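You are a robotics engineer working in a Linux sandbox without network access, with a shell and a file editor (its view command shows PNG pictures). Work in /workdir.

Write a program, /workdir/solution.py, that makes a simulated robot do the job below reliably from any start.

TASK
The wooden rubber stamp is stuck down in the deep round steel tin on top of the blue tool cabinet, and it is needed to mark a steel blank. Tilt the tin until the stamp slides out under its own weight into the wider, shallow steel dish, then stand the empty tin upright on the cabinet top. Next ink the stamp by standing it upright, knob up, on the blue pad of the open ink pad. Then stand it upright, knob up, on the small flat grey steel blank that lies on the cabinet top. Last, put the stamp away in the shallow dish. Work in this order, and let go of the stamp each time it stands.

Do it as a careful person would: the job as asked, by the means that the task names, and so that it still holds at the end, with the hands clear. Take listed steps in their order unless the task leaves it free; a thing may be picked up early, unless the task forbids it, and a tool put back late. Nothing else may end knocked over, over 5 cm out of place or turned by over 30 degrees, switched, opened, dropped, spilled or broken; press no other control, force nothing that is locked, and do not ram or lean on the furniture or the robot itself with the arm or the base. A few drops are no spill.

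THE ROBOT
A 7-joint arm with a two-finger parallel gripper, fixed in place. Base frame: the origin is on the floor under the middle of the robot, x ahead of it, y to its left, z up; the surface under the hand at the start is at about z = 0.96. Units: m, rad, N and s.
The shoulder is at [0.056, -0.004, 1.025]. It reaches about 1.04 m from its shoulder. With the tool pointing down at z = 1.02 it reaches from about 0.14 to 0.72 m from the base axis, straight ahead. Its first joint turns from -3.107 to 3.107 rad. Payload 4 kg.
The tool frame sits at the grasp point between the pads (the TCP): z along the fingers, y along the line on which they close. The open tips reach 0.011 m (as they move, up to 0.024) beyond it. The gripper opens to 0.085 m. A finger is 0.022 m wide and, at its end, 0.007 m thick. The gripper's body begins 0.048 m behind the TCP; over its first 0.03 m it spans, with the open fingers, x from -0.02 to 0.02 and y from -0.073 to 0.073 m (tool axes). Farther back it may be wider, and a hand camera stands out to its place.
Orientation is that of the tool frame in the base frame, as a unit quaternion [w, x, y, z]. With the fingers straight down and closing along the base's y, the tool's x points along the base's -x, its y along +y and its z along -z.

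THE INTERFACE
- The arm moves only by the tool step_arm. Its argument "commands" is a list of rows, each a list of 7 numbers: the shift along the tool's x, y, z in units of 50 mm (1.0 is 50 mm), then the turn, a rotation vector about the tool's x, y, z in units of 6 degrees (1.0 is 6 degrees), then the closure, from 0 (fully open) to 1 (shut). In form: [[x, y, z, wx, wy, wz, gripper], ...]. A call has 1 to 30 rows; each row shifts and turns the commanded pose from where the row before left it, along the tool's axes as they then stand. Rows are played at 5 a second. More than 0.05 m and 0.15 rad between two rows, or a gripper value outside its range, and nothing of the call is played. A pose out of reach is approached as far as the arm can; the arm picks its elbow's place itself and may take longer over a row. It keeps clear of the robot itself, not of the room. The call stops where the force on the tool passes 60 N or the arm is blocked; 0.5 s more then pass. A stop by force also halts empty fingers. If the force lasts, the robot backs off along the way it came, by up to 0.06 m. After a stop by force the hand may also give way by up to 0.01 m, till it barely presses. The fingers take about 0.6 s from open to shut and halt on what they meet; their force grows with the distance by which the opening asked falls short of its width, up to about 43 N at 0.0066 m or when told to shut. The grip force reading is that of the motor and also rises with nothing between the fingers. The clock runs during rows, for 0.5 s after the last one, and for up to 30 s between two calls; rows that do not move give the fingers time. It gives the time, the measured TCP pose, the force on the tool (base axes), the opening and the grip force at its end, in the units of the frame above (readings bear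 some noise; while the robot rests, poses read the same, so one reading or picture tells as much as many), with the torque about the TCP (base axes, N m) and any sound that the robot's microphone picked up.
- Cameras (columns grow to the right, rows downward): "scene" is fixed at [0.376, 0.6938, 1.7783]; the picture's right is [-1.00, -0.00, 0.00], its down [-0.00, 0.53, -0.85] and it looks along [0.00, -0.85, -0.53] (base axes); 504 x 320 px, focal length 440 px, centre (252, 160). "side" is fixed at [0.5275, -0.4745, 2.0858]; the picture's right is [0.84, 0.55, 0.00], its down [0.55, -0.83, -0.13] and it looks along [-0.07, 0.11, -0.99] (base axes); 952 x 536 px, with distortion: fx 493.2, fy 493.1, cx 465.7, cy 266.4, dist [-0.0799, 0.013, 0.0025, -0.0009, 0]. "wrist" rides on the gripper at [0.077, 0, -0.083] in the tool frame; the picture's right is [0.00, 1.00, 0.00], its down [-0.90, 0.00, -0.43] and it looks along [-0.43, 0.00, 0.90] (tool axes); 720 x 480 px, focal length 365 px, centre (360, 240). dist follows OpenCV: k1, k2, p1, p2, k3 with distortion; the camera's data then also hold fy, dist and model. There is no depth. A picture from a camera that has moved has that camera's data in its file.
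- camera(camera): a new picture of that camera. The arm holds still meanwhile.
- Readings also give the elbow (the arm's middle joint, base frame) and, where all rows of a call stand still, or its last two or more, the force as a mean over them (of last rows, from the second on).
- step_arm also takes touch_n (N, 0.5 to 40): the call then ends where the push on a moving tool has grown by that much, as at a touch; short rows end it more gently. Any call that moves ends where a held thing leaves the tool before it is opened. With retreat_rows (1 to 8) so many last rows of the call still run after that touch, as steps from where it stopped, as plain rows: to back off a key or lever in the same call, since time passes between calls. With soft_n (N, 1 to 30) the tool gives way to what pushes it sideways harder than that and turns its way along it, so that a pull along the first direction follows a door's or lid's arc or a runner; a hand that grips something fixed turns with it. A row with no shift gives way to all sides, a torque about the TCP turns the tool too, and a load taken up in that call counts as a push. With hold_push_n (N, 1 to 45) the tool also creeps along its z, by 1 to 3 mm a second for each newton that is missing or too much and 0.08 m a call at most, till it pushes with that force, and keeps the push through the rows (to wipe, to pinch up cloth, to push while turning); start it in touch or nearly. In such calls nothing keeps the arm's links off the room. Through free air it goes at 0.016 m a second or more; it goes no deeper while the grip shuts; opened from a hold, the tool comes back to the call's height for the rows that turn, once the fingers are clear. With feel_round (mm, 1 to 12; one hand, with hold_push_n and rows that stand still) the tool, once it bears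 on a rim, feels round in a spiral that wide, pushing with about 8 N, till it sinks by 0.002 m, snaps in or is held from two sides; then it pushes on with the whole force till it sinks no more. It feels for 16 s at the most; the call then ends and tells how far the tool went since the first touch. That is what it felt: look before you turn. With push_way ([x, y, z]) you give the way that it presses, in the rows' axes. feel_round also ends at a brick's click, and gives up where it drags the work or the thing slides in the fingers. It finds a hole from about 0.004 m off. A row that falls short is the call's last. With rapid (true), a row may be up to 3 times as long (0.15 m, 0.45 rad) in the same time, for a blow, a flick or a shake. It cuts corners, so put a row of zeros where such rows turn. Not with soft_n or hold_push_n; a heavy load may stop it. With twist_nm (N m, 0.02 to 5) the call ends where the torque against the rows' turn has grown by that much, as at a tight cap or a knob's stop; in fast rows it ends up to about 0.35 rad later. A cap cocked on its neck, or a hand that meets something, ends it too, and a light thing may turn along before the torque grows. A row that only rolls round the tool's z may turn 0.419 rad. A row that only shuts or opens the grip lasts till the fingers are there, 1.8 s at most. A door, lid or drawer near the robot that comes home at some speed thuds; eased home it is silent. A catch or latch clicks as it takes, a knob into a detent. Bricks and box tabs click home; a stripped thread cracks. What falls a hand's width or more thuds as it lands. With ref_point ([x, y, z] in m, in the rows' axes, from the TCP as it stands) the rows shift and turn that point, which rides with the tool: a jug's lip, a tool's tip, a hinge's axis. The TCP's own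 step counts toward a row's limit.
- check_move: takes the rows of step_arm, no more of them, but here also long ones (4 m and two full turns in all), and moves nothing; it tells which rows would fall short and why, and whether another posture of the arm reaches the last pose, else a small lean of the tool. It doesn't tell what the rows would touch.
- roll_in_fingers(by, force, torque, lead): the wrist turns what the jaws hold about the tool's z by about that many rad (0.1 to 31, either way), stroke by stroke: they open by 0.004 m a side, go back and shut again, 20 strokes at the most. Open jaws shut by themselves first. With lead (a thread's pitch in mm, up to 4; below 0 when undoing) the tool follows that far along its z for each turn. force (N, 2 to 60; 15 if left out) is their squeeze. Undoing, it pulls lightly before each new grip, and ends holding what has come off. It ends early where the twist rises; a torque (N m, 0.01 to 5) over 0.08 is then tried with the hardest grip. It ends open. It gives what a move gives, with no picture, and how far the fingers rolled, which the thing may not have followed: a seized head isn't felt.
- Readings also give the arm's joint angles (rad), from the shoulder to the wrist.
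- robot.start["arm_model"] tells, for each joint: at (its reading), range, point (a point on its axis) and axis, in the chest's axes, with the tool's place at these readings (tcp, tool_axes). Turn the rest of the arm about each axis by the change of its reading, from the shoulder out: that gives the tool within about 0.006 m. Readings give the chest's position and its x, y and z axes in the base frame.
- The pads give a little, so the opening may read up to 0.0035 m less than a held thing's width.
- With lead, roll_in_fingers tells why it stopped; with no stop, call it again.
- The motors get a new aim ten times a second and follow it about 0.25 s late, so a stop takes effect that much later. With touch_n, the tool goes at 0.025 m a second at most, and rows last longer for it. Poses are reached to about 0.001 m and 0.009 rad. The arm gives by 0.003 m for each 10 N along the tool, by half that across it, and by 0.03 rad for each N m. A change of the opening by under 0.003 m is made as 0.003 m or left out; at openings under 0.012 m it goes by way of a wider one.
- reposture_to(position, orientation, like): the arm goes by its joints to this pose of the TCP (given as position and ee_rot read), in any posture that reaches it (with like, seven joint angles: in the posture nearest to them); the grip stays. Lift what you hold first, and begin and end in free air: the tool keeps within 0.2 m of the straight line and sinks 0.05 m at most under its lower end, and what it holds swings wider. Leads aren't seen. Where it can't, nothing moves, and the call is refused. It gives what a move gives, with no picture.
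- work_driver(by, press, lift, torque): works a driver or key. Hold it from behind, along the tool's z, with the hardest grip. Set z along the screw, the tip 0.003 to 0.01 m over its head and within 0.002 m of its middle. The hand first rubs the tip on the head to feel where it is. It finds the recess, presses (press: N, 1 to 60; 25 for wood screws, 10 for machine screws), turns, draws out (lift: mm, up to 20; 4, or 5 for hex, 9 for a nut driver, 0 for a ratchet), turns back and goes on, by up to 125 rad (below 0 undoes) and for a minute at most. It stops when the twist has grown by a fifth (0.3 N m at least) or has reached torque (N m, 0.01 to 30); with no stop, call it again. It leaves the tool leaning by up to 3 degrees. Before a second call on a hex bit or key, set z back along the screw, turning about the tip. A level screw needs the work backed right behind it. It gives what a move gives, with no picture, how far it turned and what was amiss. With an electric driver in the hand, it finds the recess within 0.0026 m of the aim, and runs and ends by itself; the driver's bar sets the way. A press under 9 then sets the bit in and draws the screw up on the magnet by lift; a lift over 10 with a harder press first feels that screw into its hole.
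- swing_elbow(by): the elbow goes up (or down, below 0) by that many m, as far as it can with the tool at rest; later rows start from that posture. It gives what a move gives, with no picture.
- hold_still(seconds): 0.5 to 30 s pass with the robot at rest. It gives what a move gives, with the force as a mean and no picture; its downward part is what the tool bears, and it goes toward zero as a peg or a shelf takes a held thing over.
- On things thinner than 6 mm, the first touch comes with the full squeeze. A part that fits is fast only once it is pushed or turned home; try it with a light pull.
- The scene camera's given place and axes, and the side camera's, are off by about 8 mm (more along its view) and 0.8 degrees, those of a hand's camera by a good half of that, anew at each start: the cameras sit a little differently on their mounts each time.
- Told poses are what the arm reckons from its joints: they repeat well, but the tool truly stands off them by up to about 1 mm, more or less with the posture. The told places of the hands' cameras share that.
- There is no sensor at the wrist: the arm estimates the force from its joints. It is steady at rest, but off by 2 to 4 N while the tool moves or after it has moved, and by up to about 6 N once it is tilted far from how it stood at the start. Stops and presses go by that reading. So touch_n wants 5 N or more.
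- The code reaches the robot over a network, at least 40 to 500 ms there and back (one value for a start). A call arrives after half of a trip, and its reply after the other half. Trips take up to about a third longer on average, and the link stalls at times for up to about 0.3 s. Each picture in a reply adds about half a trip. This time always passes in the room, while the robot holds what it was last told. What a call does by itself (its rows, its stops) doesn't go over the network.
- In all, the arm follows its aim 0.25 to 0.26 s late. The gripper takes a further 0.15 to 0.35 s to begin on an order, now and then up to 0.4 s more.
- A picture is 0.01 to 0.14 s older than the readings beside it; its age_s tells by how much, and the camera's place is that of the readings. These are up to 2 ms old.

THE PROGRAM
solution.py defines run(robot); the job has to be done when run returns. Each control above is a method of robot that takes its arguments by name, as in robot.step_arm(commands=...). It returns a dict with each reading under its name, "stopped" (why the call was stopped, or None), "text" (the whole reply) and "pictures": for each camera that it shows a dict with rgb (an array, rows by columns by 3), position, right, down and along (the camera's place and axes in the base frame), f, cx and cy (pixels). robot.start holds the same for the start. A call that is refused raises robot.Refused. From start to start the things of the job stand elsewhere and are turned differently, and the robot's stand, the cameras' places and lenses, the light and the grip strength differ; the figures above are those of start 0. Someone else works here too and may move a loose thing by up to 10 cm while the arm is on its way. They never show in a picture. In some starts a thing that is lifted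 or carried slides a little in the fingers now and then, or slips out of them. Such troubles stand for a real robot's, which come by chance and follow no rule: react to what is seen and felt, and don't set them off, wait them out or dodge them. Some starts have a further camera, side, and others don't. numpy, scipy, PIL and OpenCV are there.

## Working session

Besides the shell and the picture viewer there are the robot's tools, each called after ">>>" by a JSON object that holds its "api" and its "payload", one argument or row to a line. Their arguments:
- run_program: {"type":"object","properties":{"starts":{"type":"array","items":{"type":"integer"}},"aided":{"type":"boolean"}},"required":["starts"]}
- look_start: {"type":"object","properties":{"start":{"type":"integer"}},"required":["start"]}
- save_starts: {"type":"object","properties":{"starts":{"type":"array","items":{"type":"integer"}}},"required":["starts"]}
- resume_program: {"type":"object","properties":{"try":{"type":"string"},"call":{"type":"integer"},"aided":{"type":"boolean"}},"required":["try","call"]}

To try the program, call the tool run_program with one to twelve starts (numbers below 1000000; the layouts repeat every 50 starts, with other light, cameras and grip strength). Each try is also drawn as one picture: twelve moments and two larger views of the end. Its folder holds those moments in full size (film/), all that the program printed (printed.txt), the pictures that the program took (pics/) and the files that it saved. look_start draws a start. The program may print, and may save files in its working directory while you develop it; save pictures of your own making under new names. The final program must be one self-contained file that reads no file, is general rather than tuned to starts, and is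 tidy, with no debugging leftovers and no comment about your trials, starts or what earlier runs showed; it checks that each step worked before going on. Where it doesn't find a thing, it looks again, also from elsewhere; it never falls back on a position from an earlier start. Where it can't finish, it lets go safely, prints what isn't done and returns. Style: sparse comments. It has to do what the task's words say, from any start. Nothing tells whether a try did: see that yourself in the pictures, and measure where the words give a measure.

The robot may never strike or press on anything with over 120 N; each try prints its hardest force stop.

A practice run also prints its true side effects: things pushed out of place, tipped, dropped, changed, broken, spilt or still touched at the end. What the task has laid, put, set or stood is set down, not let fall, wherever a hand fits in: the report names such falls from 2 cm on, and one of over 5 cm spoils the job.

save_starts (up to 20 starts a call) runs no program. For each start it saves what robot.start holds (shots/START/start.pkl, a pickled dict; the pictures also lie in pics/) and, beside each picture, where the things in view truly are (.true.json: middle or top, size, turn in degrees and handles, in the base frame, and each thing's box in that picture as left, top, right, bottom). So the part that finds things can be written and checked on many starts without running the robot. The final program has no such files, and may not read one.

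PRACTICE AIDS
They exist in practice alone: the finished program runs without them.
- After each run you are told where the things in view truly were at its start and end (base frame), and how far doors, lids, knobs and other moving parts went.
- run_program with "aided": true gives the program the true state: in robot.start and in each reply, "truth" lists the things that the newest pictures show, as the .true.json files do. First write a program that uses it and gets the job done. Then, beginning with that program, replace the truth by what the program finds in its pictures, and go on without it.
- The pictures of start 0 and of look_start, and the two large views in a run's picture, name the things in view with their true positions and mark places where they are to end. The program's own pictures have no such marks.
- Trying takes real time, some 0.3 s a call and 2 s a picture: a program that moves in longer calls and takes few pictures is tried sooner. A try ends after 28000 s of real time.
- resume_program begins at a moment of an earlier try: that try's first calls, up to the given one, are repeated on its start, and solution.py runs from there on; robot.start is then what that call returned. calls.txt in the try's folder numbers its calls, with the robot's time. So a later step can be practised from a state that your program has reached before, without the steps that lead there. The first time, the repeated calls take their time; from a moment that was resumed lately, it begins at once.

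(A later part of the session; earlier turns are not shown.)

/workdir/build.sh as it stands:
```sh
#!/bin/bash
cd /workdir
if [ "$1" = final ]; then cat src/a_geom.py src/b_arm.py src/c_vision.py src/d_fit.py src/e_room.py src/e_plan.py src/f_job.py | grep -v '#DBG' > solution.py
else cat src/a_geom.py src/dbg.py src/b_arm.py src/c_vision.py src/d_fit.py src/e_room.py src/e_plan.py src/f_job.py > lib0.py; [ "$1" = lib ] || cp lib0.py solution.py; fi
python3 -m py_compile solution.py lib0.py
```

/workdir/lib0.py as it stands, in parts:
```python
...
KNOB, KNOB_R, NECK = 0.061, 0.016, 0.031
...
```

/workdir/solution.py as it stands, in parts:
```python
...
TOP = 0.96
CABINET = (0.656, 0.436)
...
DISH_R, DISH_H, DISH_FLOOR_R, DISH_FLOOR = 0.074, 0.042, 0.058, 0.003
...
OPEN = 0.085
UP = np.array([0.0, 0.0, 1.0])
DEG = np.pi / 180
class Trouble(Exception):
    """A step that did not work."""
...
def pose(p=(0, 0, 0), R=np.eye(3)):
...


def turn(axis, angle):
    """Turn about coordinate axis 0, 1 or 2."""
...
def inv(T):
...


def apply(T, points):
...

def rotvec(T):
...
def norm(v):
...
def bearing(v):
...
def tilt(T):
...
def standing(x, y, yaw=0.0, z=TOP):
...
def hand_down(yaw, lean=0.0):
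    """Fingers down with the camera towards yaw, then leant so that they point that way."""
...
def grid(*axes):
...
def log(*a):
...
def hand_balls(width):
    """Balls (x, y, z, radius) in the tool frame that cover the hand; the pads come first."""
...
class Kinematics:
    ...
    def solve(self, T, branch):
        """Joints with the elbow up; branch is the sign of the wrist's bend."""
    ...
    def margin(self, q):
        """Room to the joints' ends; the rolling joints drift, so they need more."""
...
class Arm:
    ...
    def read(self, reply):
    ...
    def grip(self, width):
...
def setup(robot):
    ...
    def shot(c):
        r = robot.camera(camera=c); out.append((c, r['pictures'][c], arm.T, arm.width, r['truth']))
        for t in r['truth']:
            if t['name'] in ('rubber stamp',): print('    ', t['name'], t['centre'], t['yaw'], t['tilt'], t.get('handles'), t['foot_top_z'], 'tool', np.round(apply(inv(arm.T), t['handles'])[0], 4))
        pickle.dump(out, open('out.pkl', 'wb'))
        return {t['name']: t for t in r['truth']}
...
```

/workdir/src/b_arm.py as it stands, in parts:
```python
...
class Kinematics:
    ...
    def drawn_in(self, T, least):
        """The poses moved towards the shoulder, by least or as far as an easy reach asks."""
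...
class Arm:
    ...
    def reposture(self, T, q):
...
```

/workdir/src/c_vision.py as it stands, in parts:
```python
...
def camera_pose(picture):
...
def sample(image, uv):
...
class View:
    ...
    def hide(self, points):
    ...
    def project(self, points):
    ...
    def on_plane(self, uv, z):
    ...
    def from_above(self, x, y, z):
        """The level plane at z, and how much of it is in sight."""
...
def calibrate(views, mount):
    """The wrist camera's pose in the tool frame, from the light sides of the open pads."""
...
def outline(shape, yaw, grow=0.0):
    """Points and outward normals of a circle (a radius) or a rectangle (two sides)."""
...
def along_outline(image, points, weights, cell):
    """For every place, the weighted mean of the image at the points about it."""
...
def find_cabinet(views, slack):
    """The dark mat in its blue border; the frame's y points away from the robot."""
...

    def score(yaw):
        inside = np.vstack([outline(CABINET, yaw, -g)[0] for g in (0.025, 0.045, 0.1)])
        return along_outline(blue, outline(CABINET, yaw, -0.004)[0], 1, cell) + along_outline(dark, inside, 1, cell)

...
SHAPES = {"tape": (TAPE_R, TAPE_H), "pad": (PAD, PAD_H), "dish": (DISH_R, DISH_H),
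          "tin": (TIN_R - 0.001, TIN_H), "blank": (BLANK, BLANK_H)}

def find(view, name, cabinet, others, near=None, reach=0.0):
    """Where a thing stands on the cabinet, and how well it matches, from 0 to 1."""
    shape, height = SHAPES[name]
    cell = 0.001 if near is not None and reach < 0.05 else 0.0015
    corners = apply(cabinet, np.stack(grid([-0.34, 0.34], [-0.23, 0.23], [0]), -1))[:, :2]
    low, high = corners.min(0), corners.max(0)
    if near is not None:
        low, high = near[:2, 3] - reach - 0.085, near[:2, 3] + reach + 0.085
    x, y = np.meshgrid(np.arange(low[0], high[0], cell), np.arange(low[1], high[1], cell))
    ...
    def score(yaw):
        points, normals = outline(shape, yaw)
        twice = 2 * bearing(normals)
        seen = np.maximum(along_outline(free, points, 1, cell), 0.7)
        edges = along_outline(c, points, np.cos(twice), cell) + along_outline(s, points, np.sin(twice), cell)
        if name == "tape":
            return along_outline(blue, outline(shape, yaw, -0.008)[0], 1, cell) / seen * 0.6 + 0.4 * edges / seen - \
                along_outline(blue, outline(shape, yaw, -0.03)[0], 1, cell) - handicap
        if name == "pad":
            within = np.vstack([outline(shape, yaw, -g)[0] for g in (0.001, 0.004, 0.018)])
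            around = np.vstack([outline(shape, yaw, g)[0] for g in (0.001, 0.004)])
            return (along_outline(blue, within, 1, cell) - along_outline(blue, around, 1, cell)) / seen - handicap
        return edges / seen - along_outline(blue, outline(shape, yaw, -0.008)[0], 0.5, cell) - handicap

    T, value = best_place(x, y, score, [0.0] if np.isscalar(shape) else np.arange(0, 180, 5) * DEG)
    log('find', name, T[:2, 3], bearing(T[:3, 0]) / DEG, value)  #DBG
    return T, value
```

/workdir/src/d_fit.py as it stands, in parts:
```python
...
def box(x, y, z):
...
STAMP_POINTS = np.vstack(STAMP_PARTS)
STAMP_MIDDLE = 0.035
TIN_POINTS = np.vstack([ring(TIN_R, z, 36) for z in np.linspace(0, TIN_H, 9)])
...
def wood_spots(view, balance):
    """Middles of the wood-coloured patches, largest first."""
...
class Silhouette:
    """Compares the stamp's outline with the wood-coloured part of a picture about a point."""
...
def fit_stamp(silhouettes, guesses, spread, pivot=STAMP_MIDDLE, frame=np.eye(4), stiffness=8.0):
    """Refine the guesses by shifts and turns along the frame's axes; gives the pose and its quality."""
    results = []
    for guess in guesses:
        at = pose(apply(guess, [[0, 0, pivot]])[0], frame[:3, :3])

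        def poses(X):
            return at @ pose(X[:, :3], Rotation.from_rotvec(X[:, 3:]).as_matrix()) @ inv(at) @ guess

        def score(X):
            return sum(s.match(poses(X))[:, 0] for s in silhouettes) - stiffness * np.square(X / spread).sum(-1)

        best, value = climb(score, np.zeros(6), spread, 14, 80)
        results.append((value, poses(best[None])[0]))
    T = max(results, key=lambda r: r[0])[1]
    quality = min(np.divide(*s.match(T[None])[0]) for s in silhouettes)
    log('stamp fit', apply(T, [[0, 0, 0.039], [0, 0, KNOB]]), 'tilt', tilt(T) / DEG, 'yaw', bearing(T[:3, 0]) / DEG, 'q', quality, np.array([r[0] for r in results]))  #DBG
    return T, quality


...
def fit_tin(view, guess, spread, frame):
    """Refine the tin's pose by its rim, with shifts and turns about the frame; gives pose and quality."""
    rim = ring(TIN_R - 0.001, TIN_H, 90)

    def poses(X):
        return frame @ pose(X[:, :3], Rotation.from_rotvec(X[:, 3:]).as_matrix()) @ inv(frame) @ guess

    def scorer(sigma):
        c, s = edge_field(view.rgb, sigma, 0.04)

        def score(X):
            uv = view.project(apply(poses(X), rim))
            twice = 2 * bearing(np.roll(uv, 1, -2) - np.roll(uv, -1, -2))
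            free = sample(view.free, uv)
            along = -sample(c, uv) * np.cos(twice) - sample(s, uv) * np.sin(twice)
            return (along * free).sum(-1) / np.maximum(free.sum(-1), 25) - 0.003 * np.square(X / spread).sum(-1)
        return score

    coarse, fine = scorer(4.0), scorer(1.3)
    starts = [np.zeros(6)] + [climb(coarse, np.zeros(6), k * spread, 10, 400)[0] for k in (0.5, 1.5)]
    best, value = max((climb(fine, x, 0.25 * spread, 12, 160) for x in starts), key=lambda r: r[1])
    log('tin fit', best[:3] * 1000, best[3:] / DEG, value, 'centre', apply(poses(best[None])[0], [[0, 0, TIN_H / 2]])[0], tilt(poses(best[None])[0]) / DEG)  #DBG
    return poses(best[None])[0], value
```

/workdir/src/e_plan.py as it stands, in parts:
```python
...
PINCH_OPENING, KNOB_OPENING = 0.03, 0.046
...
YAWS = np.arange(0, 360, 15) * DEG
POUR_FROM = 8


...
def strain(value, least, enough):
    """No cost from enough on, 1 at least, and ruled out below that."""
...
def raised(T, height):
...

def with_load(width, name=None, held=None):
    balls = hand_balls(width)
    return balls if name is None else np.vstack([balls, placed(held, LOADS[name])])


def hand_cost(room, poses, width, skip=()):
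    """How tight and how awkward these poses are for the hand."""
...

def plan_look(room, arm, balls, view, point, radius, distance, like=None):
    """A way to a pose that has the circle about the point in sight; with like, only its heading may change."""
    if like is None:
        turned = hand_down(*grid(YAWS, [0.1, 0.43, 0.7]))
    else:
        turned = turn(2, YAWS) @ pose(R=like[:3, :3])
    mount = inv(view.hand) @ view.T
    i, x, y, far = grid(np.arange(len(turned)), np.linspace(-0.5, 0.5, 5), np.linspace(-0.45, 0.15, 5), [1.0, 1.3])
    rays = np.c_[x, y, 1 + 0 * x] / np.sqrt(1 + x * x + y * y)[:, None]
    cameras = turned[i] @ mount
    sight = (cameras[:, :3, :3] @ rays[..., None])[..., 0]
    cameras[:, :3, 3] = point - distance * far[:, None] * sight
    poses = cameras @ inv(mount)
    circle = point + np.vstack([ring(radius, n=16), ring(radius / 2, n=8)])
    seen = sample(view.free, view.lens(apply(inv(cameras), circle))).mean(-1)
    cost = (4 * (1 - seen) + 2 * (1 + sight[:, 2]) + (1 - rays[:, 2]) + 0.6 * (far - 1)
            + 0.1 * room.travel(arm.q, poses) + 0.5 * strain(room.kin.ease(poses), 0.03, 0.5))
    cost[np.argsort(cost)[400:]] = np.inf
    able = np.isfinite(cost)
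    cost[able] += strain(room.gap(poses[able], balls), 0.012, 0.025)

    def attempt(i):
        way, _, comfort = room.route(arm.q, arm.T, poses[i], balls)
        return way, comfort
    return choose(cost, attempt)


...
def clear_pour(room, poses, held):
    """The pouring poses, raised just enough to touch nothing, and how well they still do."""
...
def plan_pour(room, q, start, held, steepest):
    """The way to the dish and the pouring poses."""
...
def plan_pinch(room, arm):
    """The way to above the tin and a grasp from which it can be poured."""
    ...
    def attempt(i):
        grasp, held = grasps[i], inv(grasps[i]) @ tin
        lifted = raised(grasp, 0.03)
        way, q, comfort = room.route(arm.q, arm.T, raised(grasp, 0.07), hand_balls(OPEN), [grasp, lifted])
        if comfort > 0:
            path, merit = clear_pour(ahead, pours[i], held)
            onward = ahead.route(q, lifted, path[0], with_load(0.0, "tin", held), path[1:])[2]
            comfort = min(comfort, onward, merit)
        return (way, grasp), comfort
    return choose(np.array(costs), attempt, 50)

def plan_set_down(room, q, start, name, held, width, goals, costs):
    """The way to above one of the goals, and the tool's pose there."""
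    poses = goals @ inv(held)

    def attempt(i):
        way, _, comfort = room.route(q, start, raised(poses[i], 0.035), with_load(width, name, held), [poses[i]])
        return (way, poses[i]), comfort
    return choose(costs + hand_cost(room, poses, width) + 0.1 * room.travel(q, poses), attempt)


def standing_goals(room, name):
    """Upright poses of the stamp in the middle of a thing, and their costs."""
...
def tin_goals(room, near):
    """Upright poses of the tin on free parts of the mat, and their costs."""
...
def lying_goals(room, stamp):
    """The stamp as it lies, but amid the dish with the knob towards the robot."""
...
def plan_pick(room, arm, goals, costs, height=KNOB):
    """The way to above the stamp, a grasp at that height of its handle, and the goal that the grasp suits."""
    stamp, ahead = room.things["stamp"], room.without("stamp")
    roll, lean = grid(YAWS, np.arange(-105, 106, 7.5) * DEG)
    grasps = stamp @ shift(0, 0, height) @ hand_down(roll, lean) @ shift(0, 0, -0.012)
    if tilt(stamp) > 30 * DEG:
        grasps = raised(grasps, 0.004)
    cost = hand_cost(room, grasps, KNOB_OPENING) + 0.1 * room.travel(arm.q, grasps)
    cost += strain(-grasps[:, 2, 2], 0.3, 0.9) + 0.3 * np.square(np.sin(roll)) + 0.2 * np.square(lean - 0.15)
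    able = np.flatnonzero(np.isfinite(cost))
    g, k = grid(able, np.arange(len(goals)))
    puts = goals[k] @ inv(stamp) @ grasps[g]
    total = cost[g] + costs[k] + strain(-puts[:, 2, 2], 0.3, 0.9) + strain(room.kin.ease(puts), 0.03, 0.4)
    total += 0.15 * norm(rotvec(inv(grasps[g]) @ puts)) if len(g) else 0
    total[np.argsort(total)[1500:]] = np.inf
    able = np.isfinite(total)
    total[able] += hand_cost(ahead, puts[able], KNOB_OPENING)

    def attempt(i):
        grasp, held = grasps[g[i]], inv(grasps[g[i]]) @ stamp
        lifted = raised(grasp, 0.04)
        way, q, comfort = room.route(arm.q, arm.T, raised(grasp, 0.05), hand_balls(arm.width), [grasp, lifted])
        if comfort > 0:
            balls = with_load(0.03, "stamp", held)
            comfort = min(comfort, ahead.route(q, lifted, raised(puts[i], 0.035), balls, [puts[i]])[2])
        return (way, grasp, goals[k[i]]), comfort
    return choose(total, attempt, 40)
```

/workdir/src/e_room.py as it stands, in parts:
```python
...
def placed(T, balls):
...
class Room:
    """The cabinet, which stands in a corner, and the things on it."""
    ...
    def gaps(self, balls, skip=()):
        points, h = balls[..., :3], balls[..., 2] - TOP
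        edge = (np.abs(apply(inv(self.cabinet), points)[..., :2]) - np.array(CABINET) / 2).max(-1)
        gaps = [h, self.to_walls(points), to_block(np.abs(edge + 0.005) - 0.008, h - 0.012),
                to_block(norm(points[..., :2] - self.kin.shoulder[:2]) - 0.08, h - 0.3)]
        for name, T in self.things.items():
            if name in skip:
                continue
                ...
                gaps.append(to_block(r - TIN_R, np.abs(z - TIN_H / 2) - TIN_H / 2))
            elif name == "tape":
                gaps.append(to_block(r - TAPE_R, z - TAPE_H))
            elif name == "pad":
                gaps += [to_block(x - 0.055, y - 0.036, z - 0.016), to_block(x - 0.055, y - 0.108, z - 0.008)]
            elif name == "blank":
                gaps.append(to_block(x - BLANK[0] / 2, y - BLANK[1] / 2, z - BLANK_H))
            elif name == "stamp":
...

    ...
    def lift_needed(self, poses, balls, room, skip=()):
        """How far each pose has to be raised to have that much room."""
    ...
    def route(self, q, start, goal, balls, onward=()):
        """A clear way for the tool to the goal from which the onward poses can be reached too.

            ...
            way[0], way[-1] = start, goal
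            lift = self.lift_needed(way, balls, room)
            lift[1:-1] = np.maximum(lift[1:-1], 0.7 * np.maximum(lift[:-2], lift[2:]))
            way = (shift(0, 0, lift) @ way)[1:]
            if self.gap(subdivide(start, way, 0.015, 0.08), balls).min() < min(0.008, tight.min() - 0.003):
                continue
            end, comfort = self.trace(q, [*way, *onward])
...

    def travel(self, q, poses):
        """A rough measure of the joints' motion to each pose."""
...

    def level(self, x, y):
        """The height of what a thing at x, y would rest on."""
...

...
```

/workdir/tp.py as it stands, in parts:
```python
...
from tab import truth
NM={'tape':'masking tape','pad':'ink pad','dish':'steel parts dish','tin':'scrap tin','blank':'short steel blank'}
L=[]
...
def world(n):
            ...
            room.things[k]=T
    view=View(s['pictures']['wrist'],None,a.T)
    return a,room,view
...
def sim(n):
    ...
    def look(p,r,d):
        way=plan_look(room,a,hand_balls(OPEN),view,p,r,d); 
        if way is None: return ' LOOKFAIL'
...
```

```bash
cd /workdir; python3 - <<'E'
p='src/e_plan.py'; s=open(p).read()
old=s[s.index('def plan_look'):s.index('    mount = inv(view.hand)')]
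s=s.replace(old,'''def plan_look(room, arm, balls, view, turned, point, radius, distance):
    """A way to a pose, turned in one of the given ways, that has the circle about the point in sight."""
''')
s=s.replace("POUR_FROM = 8\n","LOOKING_DOWN = hand_down(*grid(YAWS, [0.1, 0.43, 0.7]))\nPOUR_FROM = 8\n")
s=s.replace("strain(-puts[:, 2, 2], 0.3, 0.9)","2 * strain(-puts[:, 2, 2], -0.05, 0.9)")
open(p,'w').write(s)
s=open('tp.py').read()
s=s.replace("view,p,r,d)","view,LOOKING_DOWN,p,r,d)")
open('tp.py','w').write(s)

p='src/e_room.py'; s=open(p).read()
s=s.replace('''            lift = self.lift_needed(way, balls, room)
''','''            lift = self.lift_needed(way, balls, room)
            if len(balls) == len(hand_balls(OPEN)):
                lowest = placed(way, balls)[..., 2].min(-1)
                lift = np.maximum(lift, np.minimum(TOP + 0.11 - lowest, 2.5 * np.minimum(steps, steps[::-1])))
''')
open(p,'w').write(s)

p='src/c_vision.py'; s=open(p).read()
s=s.replace("def find(view, name, cabinet, others, near=None, reach=0.0):","def find(view, name, cabinet, others, near=None, reach=0.0, least_seen=0.7):")
s=s.replace("cell), 0.7)","cell), least_seen)")
old=s[s.index('        if name == "pad":\n            within'):s.index('        return edges / seen - along')]
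s=s.replace(old,'''        if name == "pad":
            inside, outside, edge = (share(blue, yaw, grows) for grows in ((-0.004, -0.018), (0.004, 0.008), (-0.001,)))
            return 0.9 * (inside - outside) + 0.15 * (edge - share(blue, yaw, (0.001,))) - handicap
''')
old=s[s.index('        if name == "tape":\n'):s.index('        if name == "pad":\n            inside')]
s=s.replace(old,'''        if name == "tape":
            return 0.6 * share(blue, yaw, (-0.008,)) + 0.4 * edges / seen - share(blue, yaw, (-0.03,)) - handicap
''')
s=s.replace('''    def score(yaw):
        points, normals = outline(shape, yaw)
''','''    def share(image, yaw, grows):
        points = np.vstack([outline(shape, yaw, grow)[0] for grow in grows])
        return along_outline(image, points, 1, cell) / np.maximum(along_outline(free, points, 1, cell), least_seen)

    def score(yaw):
        points, normals = outline(shape, yaw)
''')
s=s.replace("log('find', name","log('  find', name")
s+='''

def in_sight(view, name, T):
    """The share of a thing's outline that the picture shows."""
    shape, height = SHAPES[name]
    points = outline(shape, 0.0)[0]
    return sample(view.free, view.project(apply(T, np.c_[points, np.full(len(points), height)]))).mean()


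def white_balance(view, cabinet):
    x, y = np.meshgrid(np.arange(-0.28, 0.28, 0.004), np.arange(-0.18, 0.18, 0.004))
    rgb, free = view.from_above(*np.moveaxis(apply(cabinet, np.stack([x, y, 0 * x], -1)), -1, 0))
    mat = np.median(rgb[free > 0], 0) + 5
    log('mat', mat)  #DBG
    return mat.mean() / mat
'''
open(p,'w').write(s)
p='src/d_fit.py'; s=open(p).read()
s=s.replace("log('stamp fit'","log('  stamp fit'").replace("log('tin fit'","log('  tin fit'")
open(p,'w').write(s)
E
cat > src/f_job.py <<'E'


# ---------------------------------------------------------------- the job

GOOD_MATCH, GOOD_FIT = 0.8, 0.5
GRIP_WIDTHS = {"tin": (0.003, 0.016), "stamp": (0.009, 0.04)}
SWEEP = [(-0.15, 0.0, 0.2, 0.38), (0.15, 0.0, 0.2, 0.38), (0.0, 0.0, 0.25, 0.46),
         (0.19, -0.1, 0.14, 0.3), (0.19, 0.1, 0.14, 0.3), (-0.19, 0.1, 0.14, 0.3), (-0.19, -0.1, 0.14, 0.3)]


def apart(a, b, height=0.0):
    return norm(((a - b) @ [0, 0, height, 1])[:3])


class Job:
    def __init__(self, robot):
        self.robot, self.arm = robot, Arm(robot)
        self.load = self.held = self.sighting = self.tin_home = None
        self.balance = np.ones(3, np.float32)
        pictures = robot.start["pictures"]
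        self.picture = pictures["wrist"]
        self.told = inv(self.arm.T) @ camera_pose(self.picture)
        self.mount = calibrate([View(self.picture)], self.told)[0]
        self.room = Room(self.arm.kin, find_cabinet([self.view(self.picture), View(pictures["scene"])], 4)[0])
        self.things = self.room.things
        self.shots = []  #DBG

    # moving

    def balls(self):
        return with_load(self.arm.width, self.load, self.held)

    def holds(self):
        low, high = GRIP_WIDTHS[self.load]
        return low < self.arm.width < high

    def move(self, poses, step=0.03, angle=0.12, **options):
        arrived = self.arm.move(poses, step, angle, **options)
        if self.load and not self.holds():
            raise Trouble(f"the {self.load} has slipped out of the fingers")
        if not arrived:
            raise Trouble(f"the arm did not get there ({self.arm.stopped or 'it fell short'})")

    def rise(self, room):
        """Go straight up till the hand and its load are that far over everything."""
        lowest = placed(self.arm.T, self.balls())[:, 2].min()
        if lowest < TOP + room:
            self.arm.move([self.arm.kin.drawn_in(raised(self.arm.T, h), 0.0) if h > 0.06 else raised(self.arm.T, h)
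                           for h in np.linspace(0, TOP + room - lowest, 5)[1:]])

    def untwist(self):
        """Take up an easy posture of the arm, high over the cabinet."""
        kin = self.arm.kin
        self.rise(0.15)
        middle = (self.room.cabinet @ [0, -0.08, 0.25, 1])[:3]
        poses = pose(middle) @ self.headings()
        joints = np.concatenate([kin.solve(poses, branch) for branch in (1, -1)])
        best = np.argmin(strain(kin.margin(joints), 0.0, 0.7) + 0.05 * norm(joints - self.arm.q))
        self.arm.reposture(poses[best % len(poses)], joints[best])

    def plan(self, planner, what):
        plan = planner()
        if plan is None:
            self.untwist()
            plan = planner()
        if plan is None:
            raise Trouble(f"there is no way to {what}")
        return plan

    def grasp(self, name, grasp):
        """Go down on a thing, grip it and lift it."""
        self.move([grasp], 0.006, touch_n=10)
        self.arm.grip(0.0)
        self.load, self.held, self.sighting = name, inv(self.arm.T) @ self.things.pop(name), None
        if not self.holds():
            self.arm.grip(PINCH_OPENING if name == "tin" else KNOB_OPENING)
            self.things[name], self.load = self.arm.T @ self.held, None
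            raise Trouble(f"the fingers missed the {name}")
        self.move([raised(self.arm.T, 0.03)], 0.01)

    def set_down(self, put, slack=0.012):
        """Lower the load till it bears, let go and draw back."""
        self.move([raised(put, 0.012 + slack)], 0.006, touch_n=8)
        for _ in range(3):
            self.arm.move([raised(put, -slack)], 0.001, touch_n=6)
            if not self.holds():
                raise Trouble(f"the {self.load} has slipped out of the fingers")
            if self.arm.force[2] > 2 or self.arm.T[2, 3] < put[2, 3] + 0.003:
                break
        log('  touched at', (self.arm.T[2, 3] - put[2, 3]) * 1000)  #DBG
        if not self.arm.stopped:
            raise Trouble(f"the {self.load} met nothing to stand on")
        self.let_go()

    def let_go(self):
        self.arm.grip(PINCH_OPENING if self.load == "tin" else KNOB_OPENING + 0.006)
        self.things[self.load], self.load = self.arm.T @ self.held, None
        self.move([raised(self.arm.T, 0.05)], 0.012)

    def recover(self):
        self.sighting = None
        if self.load and not self.holds():
            self.things[self.load], self.load = standing(*(self.arm.T @ self.held)[:2, 3]), None
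        self.rise(0.04 if self.load else 0.12)

    # looking

    def view(self, picture):
        hand = camera_pose(picture) @ inv(self.told)
        view = View(picture, hand @ self.mount, hand, self.arm.width)
        return view

    def snap(self):
        reply = self.robot.camera(camera="wrist")
        self.picture = reply["pictures"]["wrist"]
        self.shots.append((self.picture, self.mount, self.told, self.arm.width, self.load, self.held, reply.get('truth'), self.balance))  #DBG
        log('picture', len(self.shots), *[(t['name'][-5:], t['centre'], t['yaw'], t['tilt'], t.get('handles')) for t in reply.get('truth', []) if t['name'] in ('rubber stamp', 'scrap tin')])  #DBG
        return self.view(self.picture)

    def past_load(self, view):
        if self.load:
            view.hide(apply(view.hand @ self.held, TIN_POINTS if self.load == "tin" else STAMP_POINTS))
        return view

    def headings(self):
        """The ways in which the hand may be turned: a load upright, else the camera looking down."""
        return turn(2, YAWS) @ pose(R=self.held[:3, :3].T) if self.load else LOOKING_DOWN

    def look(self, point, radius, distance):
        if not self.load and self.arm.width < OPEN - 0.005:
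            self.rise(0.11)
            self.arm.grip(OPEN)
        turned = np.concatenate([self.headings(), LOOKING_DOWN]) if self.load == "stamp" else self.headings()
        view = self.past_load(self.view(self.picture))
        self.move(self.plan(lambda: plan_look(self.room, self.arm, self.balls(), view, turned, point, radius, distance),
                            "look there"))
        view = self.past_load(self.snap())
        self.notice_moves(view)
        return view

    def find(self, view, name, reach=0.13, least_seen=0.7):
        return find(view, name, self.room.cabinet, self.things, self.things.get(name), reach, least_seen)

    def notice_moves(self, view):
        for name in SHAPES:
            if name in self.things and in_sight(view, name, self.things[name]) > 0.3:
                T, match = self.find(view, name)
                if match > 0.87 and apart(T, self.things[name]) > 0.012:
                    log('MOVED', name)  #DBG
                    self.things[name] = T

    def still_there(self, view, name):
        if in_sight(view, name, self.things[name]) > 0.2 and self.find(view, name, 0.006, 0.15)[1] < 0.55:
            raise Trouble(f"the {name} is no longer where it was")

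    def sweep(self, around=None):
        spots = [((self.room.cabinet @ [x, y, 0.02, 1])[:3], radius, distance) for x, y, radius, distance in SWEEP]
        if around is not None:
            spots = [(around, 0.17, 0.36)] + sorted(spots, key=lambda spot: norm(spot[0] - around) - spot[2])
        return spots

    def survey(self):
        pictures, matches = [self.picture], {}
        for n, spot in enumerate(self.sweep()):
            self.look(*spot)
            pictures.append(self.picture)
            if n == 0:
                continue
            self.mount = calibrate([View(p) for p in pictures], self.told)[0]
            views = [self.view(p) for p in pictures]
            self.room.cabinet = find_cabinet(views, 2)[0]
            self.balance = white_balance(views[1], self.room.cabinet)
            log('cabinet', self.room.cabinet[:2, 3], bearing(self.room.cabinet[:3, 0]) / DEG)  #DBG
            for name in SHAPES:
                for view in views[1:] if n == 1 else views[-1:]:
                    T, match = find(view, name, self.room.cabinet, self.things)
                    if match > matches.get(name, GOOD_MATCH):
                        self.things[name], matches[name] = T, match
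            if len(self.things) == len(SHAPES) or n > 1 and set(SHAPES) - set(self.things) == {"tape"}:
                return
        raise Trouble("not found: " + ", ".join(set(SHAPES) - set(self.things) - {"tape"}))

    def locate(self, name):
        """Look at a thing from close by, and search for it if it has gone."""
        height = SHAPES[name][1] * UP
        spots = self.sweep(self.things[name][:3, 3] if name in self.things else None)
        for _ in range(len(spots) + 3):
            known = self.things.get(name)
            if known is None and not spots:
                break
            view = self.look(*(spots.pop(0) if known is None else (known[:3, 3] + height, 0.085, 0.24)))
            T, match = self.find(view, name)
            self.things.pop(name, None)
            if match > GOOD_MATCH:
                self.things[name] = T
                if known is not None and apart(T, known) < 0.04:
                    return view
        raise Trouble(f"the {name} is not to be found")

    def spot_stamp(self, view):
        for uv in wood_spots(view, self.balance)[:4]:
            point = view.on_plane(uv, TOP + 0.035)
            if self.room.on_cabinet(point):
                level = self.room.level(*point[:2])
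                T, quality = spot_stamp(view, self.balance, view.on_plane(uv, level + 0.025), level)
                if quality > GOOD_FIT:
                    return T
        return None

    def locate_stamp(self):
        known = self.things.get("stamp")
        spots = self.sweep(None if known is None else known[:3, 3])
        for _ in range(len(spots) + 3):
            if known is None and not spots:
                break
            middle = None if known is None else (known @ [0, 0, STAMP_MIDDLE, 1])[:3]
            view = self.look(*(spots.pop(0) if known is None else (middle, 0.07, 0.21)))
            before, known = known, self.spot_stamp(view)
            if known is not None:
                self.things["stamp"] = known
                if before is not None and apart(known, before, STAMP_MIDDLE) < 0.05:
                    self.sighting = Silhouette(view, self.balance, (known @ [0, 0, STAMP_MIDDLE, 1])[:3])
                    return view
        raise Trouble("the stamp is not to be found")

    def refit(self):
        """See how the load sits in the fingers."""
        view = self.snap()
        guess = view.hand @ self.held
        if self.load == "tin":
            T, quality = fit_tin(view, guess, np.array([0.004, 0.001, 0.004, 0.03, 0.1, 0.05]), view.hand)
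        else:
            knob = pose((guess @ [0, 0, KNOB, 1])[:3], view.hand[:3, :3])
            guesses = knob @ turn(1, np.array([0, -0.5, 0.5, -1.0, 1.0])) @ inv(knob) @ guess
            silhouette = Silhouette(view, self.balance, (guess @ [0, 0, 0.045, 1])[:3])
            T, quality = fit_stamp([silhouette], guesses, np.array([0.003, 0.001, 0.003, 0.04, 0.25, 0.06]),
                                   KNOB, view.hand, 40.0)
        if quality < GOOD_FIT:
            raise Trouble(f"the {self.load} is not seen in the fingers")
        self.held = inv(view.hand) @ T
        return self.past_load(view)

    # the tin

    def take_tin(self):
        self.locate("tin")
        way, grasp = self.plan(lambda: plan_pinch(self.room, self.arm), "grip the tin for pouring")
        self.move(way)
        self.arm.grip(PINCH_OPENING)
        T, match = self.find(self.snap(), "tin", 0.015, 0.5)
        if match < 0.7:
            raise Trouble("the tin is no longer where it was")
        grasp, self.things["tin"] = T @ inv(self.things["tin"]) @ grasp, T
        self.tin_home = T[:3, 3]
        self.move([raised(grasp, 0.03)])
        self.grasp("tin", grasp)

    def pour(self, steepest):
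        self.refit()
        self.locate("dish")
        way, path = self.plan(lambda: plan_pour(self.room, self.arm.q, self.arm.T, self.held, steepest), "pour")
        tins = path @ self.held
        self.move([*way, *path[1:POUR_FROM + 1]], 0.025, 0.1)
        self.still_there(self.refit(), "dish")
        path, merit = clear_pour(self.room, tins @ inv(self.held), self.held)
        if merit < 0:
            raise Trouble("the tin has shifted in the fingers")
        self.move([*path[POUR_FROM + 1:]], 0.008, 0.035)
        self.robot.hold_still(seconds=1.0)
        self.snap()  #DBG
        self.move([raised(path[-1], 0.04)], 0.008)
        self.move(raised(path[::-2], 0.04), 0.03, 0.14)

    def in_dish(self, stamp):
        return stamp is not None and apart(stamp, self.things["dish"], STAMP_MIDDLE) < DISH_R

    def empty_tin(self):
        if not self.load:
            self.take_tin()
        for steepest in (128, 140, 150):
            self.pour(steepest)
            stamp = self.spot_stamp(self.locate("dish"))
            if self.in_dish(stamp):
                self.things["stamp"] = stamp
                return
        raise Trouble("the stamp is not in the dish")

    def stand_tin(self):
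        if self.load:
            self.refit()
            way, put = self.plan(lambda: plan_set_down(self.room, self.arm, "tin", self.held, PINCH_OPENING,
                                                       *tin_goals(self.room, self.tin_home)), "set the tin down")
            goal = put @ self.held
            self.move(way, 0.025, 0.1)
            self.refit()
            self.set_down(upright_at(goal, self.arm.T @ self.held) @ inv(self.held))
        self.locate("tin")

    # the stamp

    def aims(self, name, stamp):
        """Where the stamp is to go; failing that, where it would be easier to grip."""
        yield name, standing_goals(self.room, name)
        if name != "dish":
            yield "dish", standing_goals(self.room, "dish")
        yield "dish", lying_goals(self.room, stamp)

    def take_stamp(self, name):
        if self.sighting is None:
            self.locate_stamp()
        stamp = self.things["stamp"]

        def planner():
            plans = (plan_pick(self.room, self.arm, *goals) for _, goals in self.aims(name, stamp))
            return next((plan for plan in plans if plan), None)

        way, grasp = self.plan(planner, "grip the stamp")
        self.move(way)
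        self.arm.grip(KNOB_OPENING)
        second = Silhouette(self.snap(), self.balance, (stamp @ [0, 0, STAMP_MIDDLE, 1])[:3])
        T, quality = fit_stamp([self.sighting, second], [stamp], np.array([0.003, 0.003, 0.002, 0.05, 0.05, 0.08]),
                               stiffness=40.0)
        self.things["stamp"] = T
        if quality < GOOD_FIT or apart(T, stamp, KNOB) > 0.008:
            raise Trouble("the stamp is no longer where it was")
        grasp = pose(((T - stamp) @ [0, 0, KNOB, 1])[:3]) @ grasp
        grasp = raised(grasp, self.room.lift_needed(grasp[None], hand_balls(KNOB_OPENING), 0.001, ["stamp"])[0])
        self.move([raised(grasp, 0.035)])
        self.grasp("stamp", grasp)

    def put_stamp(self, name):
        self.refit()
        stamp = self.arm.T @ self.held

        def planner():
            for place, goals in self.aims(name, stamp):
                plan = plan_set_down(self.room, self.arm, "stamp", self.held, KNOB_OPENING, *goals)
                if plan:
                    return place, plan
            return None

        self.locate(self.plan(planner, "set the stamp down")[0])
        place, (way, put) = self.plan(planner, "set the stamp down")
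        goal = put @ self.held
        self.move(way, 0.025, 0.1)
        self.still_there(self.refit(), place)
        if norm(rotvec(goal @ inv(self.held) @ inv(put))) > 0.2:
            raise Trouble("the stamp has turned in the fingers")
        self.set_down(goal @ inv(self.held))

    def rests_on(self, name, view):
        stamp = self.things["stamp"]
        view.hide(apply(stamp, STAMP_POINTS))
        T, match = self.find(view, name, 0.13, 0.4)
        if match > 0.7:
            self.things[name] = T
        if name == "dish":
            return self.in_dish(stamp) and (stamp @ [0, 0, 0.01, 1])[2] < TOP + DISH_H
        corners = np.abs(apply(inv(self.things[name]) @ stamp, box(0.029, 0.014, [0.0])))[:, :2]
        log('  margin', name, (np.array(SHAPES[name][0]) / 2 - corners).min(0) * 1000, tilt(stamp) / DEG)  #DBG
        return tilt(stamp) < 12 * DEG and np.all(corners < np.array(SHAPES[name][0]) / 2 + 0.002)

    def bring(self, name):
        for _ in range(4):
            if not self.load:
                self.take_stamp(name)
            self.put_stamp(name)
            if self.rests_on(name, self.locate_stamp()):
                return
        raise Trouble(f"the stamp does not rest on the {name}")

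    # the whole

    def persist(self, step, tries=7):
        for _ in range(tries):
            try:
                step()
                return True
            except (Trouble, self.robot.Refused) as trouble:
                print(trouble)
                self.recover()
        return False

    def give_up(self):
        if self.load:
            try:
                self.stand_tin() if self.load == "tin" else self.put_stamp("dish")
            except (Trouble, self.robot.Refused):
                self.recover()
        if self.load:
            self.arm.move([raised(self.arm.T, TOP - placed(self.arm.T, self.balls())[:, 2].min() - 0.01)],
                          0.003, touch_n=6)
            self.arm.grip(KNOB_OPENING)
            self.load = None
        self.rise(0.12)


def run(robot):
    job = Job(robot)
    steps = [("find the things", job.survey),
             ("pour the stamp into the dish", job.empty_tin),
             ("stand the tin on the cabinet", job.stand_tin),
             ("ink the stamp", lambda: job.bring("pad")),
             ("stand the stamp on the blank", lambda: job.bring("blank")),
             ("put the stamp in the dish", lambda: job.bring("dish"))]
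    for n, (_, step) in enumerate(steps):
        log('STEP', steps[n][0], job.arm.reply['t'])  #DBG
        if not job.persist(step):
            job.give_up()
            print("Not done:", "; ".join(name for name, _ in steps[n:]))
            pickle.dump(job.shots, open('shots.pkl', 'wb'))  #DBG
            return
    pickle.dump(job.shots, open('shots.pkl', 'wb'))  #DBG
    print("Done.")
E
python3 - <<'E'
p='/workdir/src/e_plan.py'; s=open(p).read()
s=s.replace("def plan_set_down(room, q, start, name,","def plan_set_down(room, arm, name,")
s=s.replace("room.route(q, start, raised(poses[i], 0.035)","room.route(arm.q, arm.T, raised(poses[i], 0.035)")
s=s.replace("hand_cost(room, poses, width) + 0.1 * room.travel(q, poses)","hand_cost(room, poses, width) + 0.1 * room.travel(arm.q, poses)")
s=s.replace("return (way, grasp, goals[k[i]]), comfort","return (way, grasp), comfort")
s=s.replace("a grasp at that height of its handle, and the goal that the grasp suits.","and a grasp at that height of its handle that suits one of the goals.")
s=s.replace('''def with_load(''','''def upright_at(goal, T):
    """T set upright by the least turn, at the goal's place."""
    axis = np.cross(T[:3, 2], UP)
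    return pose(goal[:3, 3], Rotation.from_rotvec(axis / np.sinc(tilt(T) / np.pi)).as_matrix() @ T[:3, :3])


def with_load(''')
open(p,'w').write(s)
p='/workdir/src/e_room.py'; s=open(p).read()
s=s.replace('''    def level(self''','''    def on_cabinet(self, point):
        return np.all(np.abs(inv(self.cabinet) @ [*point, 1])[:2] < np.array(CABINET) / 2 + 0.01)

    def level(self''')
open(p,'w').write(s)
E
./build.sh; wc -l solution.py
```

```text
1415 solution.py
```

>>> {"api": "run_program", "payload": {
  "starts": [2],
  "aided": true
}}

```text
start 2: the program ran to its end; ended at 157 s after 62 calls; force stops 0; side effects: none; picture: runs/009_start2/film.png
truly, at the start (base frame, m): scrap tin middle [0.55, -0.175, 0.997], turned -90.0 degrees; steel parts dish middle [0.499, -0.332, 0.981], turned 86.0 degrees; tool cabinet top top [0.476, -0.37, 0.96], turned -90.0 degrees; rubber stamp middle [0.55, -0.175, 1.003], turned -90.0 degrees; ink pad middle [0.401, -0.544, 0.968], turned -105.0 degrees; short steel blank middle [0.347, -0.343, 0.964], turned -47.0 degrees; top tool cabinet drawer middle [0.377, -0.37, 0.872], slid to 0.0 (shut 0.0, open 0.375)
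truly, at the end (base frame, m): scrap tin middle [0.61, -0.129, 0.997], turned -62.0 degrees; steel parts dish middle [0.499, -0.332, 0.981], turned 86.0 degrees; tool cabinet top top [0.476, -0.37, 0.96], turned -90.0 degrees; rubber stamp middle [0.501, -0.344, 0.99], turned -75.0 degrees; ink pad middle [0.401, -0.544, 0.968], turned -105.0 degrees; short steel blank middle [0.347, -0.343, 0.964], turned -47.0 degrees; top tool cabinet drawer middle [0.377, -0.37, 0.872], slid to 0.0 (shut 0.0, open 0.375); masking tape middle [0.61, -0.525, 0.972], turned -90.0 degrees; second tool cabinet drawer middle [0.377, -0.37, 0.779], slid to 0.0 (shut 0.0, open 0.375); third tool cabinet drawer middle [0.377, -0.37, 0.685], slid to 0.0 (shut 0.0, open 0.375)
truly, parts that move: top tool cabinet drawer slides from 0 (shut) to 375 (open) mm: 0 at the start, 0 to 0 on the way, 0 at the end; second tool cabinet drawer slides from 0 (shut) to 375 (open) mm: 0 at the start, 0 to 0 on the way, 0 at the end; third tool cabinet drawer slides from 0 (shut) to 375 (open) mm: 0 at the start, 0 to 0 on the way, 0 at the end; fourth tool cabinet drawer slides from 0 (shut) to 375 (open) mm: 0 at the start, 0 to 0 on the way, 0 at the end
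7, 3509.658, 3511.763, 3664.33, 3195.772]
the stamp is not seen in the fingers
picture 19 ('p tin', [0.61, -0.129, 0.997], -62.0, 0, None) ('stamp', [0.494, -0.337, 1.029], -76.0, 99, [[0.474, -0.344, 1.026]])
  stamp fit [[0.475, -0.336, 1.044], [0.475, -0.343, 1.023]] tilt 160.566 yaw 33.53 q 0.352 [3653.17, 3505.969, 3509.354, 3661.316, 3194.182]
the stamp is not seen in the fingers
picture 20 ('p tin', [0.61, -0.129, 0.997], -62.0, 0, None) ('stamp', [0.494, -0.337, 1.029], -76.0, 99, [[0.474, -0.344, 1.026]])
  stamp fit [[0.474, -0.336, 1.044], [0.475, -0.343, 1.024]] tilt 160.702 yaw 33.968 q 0.342 [3648.726, 3502.498, 3505.369, 3658.787, 3189.801]
the stamp is not seen in the fingers
picture 21 ('p tin', [0.61, -0.129, 0.997], -62.0, 0, None) ('stamp', [0.494, -0.337, 1.029], -76.0, 99, [[0.474, -0.344, 1.026]])
  stamp fit [[0.474, -0.336, 1.044], [0.475, -0.343, 1.023]] tilt 160.59 yaw 34.084 q 0.346 [3652.902, 3507.345, 3510.356, 3661.572, 3195.256]
the stamp is not seen in the fingers
picture 22 ('p tin', [0.61, -0.129, 0.997], -62.0, 0, None) ('stamp', [0.494, -0.337, 1.029], -76.0, 99, [[0.474, -0.344, 1.026]])
  stamp fit [[0.474, -0.336, 1.044], [0.475, -0.343, 1.023]] tilt 160.592 yaw 34.082 q 0.346 [3652.594, 3506.992, 3509.859, 3661.178, 3192.104]
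the stamp is not seen in the fingers
picture 23 ('p tin', [0.61, -0.129, 0.997], -62.0, 0, None) ('stamp', [0.494, -0.337, 1.029], -76.0, 99, [[0.474, -0.344, 1.026]])
  stamp fit [[0.474, -0.336, 1.044], [0.475, -0.343, 1.023]] tilt 160.595 yaw 34.084 q 0.345 [3649.992, 3503.171, 3505.281, 3657.704, 3190.559]
the stamp is not seen in the fingers
picture 24 ('p tin', [0.61, -0.129, 0.997], -62.0, 0, None) ('stamp', [0.494, -0.337, 1.029], -76.0, 99, [[0.474, -0.344, 1.026]])
  stamp fit [[0.474, -0.336, 1.044], [0.475, -0.343, 1.023]] tilt 160.532 yaw 33.681 q 0.345 [3652.554, 3505.246, 3507.497, 3659.208, 3191.607]
  move 22 t 153.0 at [0.472, -0.339, 1.005] miss 28.9 0.004 q [-0.71, 0.35, -0.07, 1.63, 0.1, 0.83, -2.22] dq 0.08 F [0.6, 0.2, -1.3] w 0.031 stopped in row 16: the force on the tool changed by as much as was asked; the commanded pose now lies on the row's line, as far along as the tool got
  grip 0.046 0.046 0.0 [0.6, 0.2, -2.2] [('mean force', [0.66, 0.16, -2.12])]
  move 4 t 156.3 at [0.472, -0.339, 1.106] miss 0.7 0.0 q [-0.7, 0.29, -0.05, 1.38, 0.07, 1.14, -2.18] dq 0.03 F [1.0, 0.3, -1.2] w 0.046
Not done: ink the stamp; stand the stamp on the blank; put the stamp in the dish
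```

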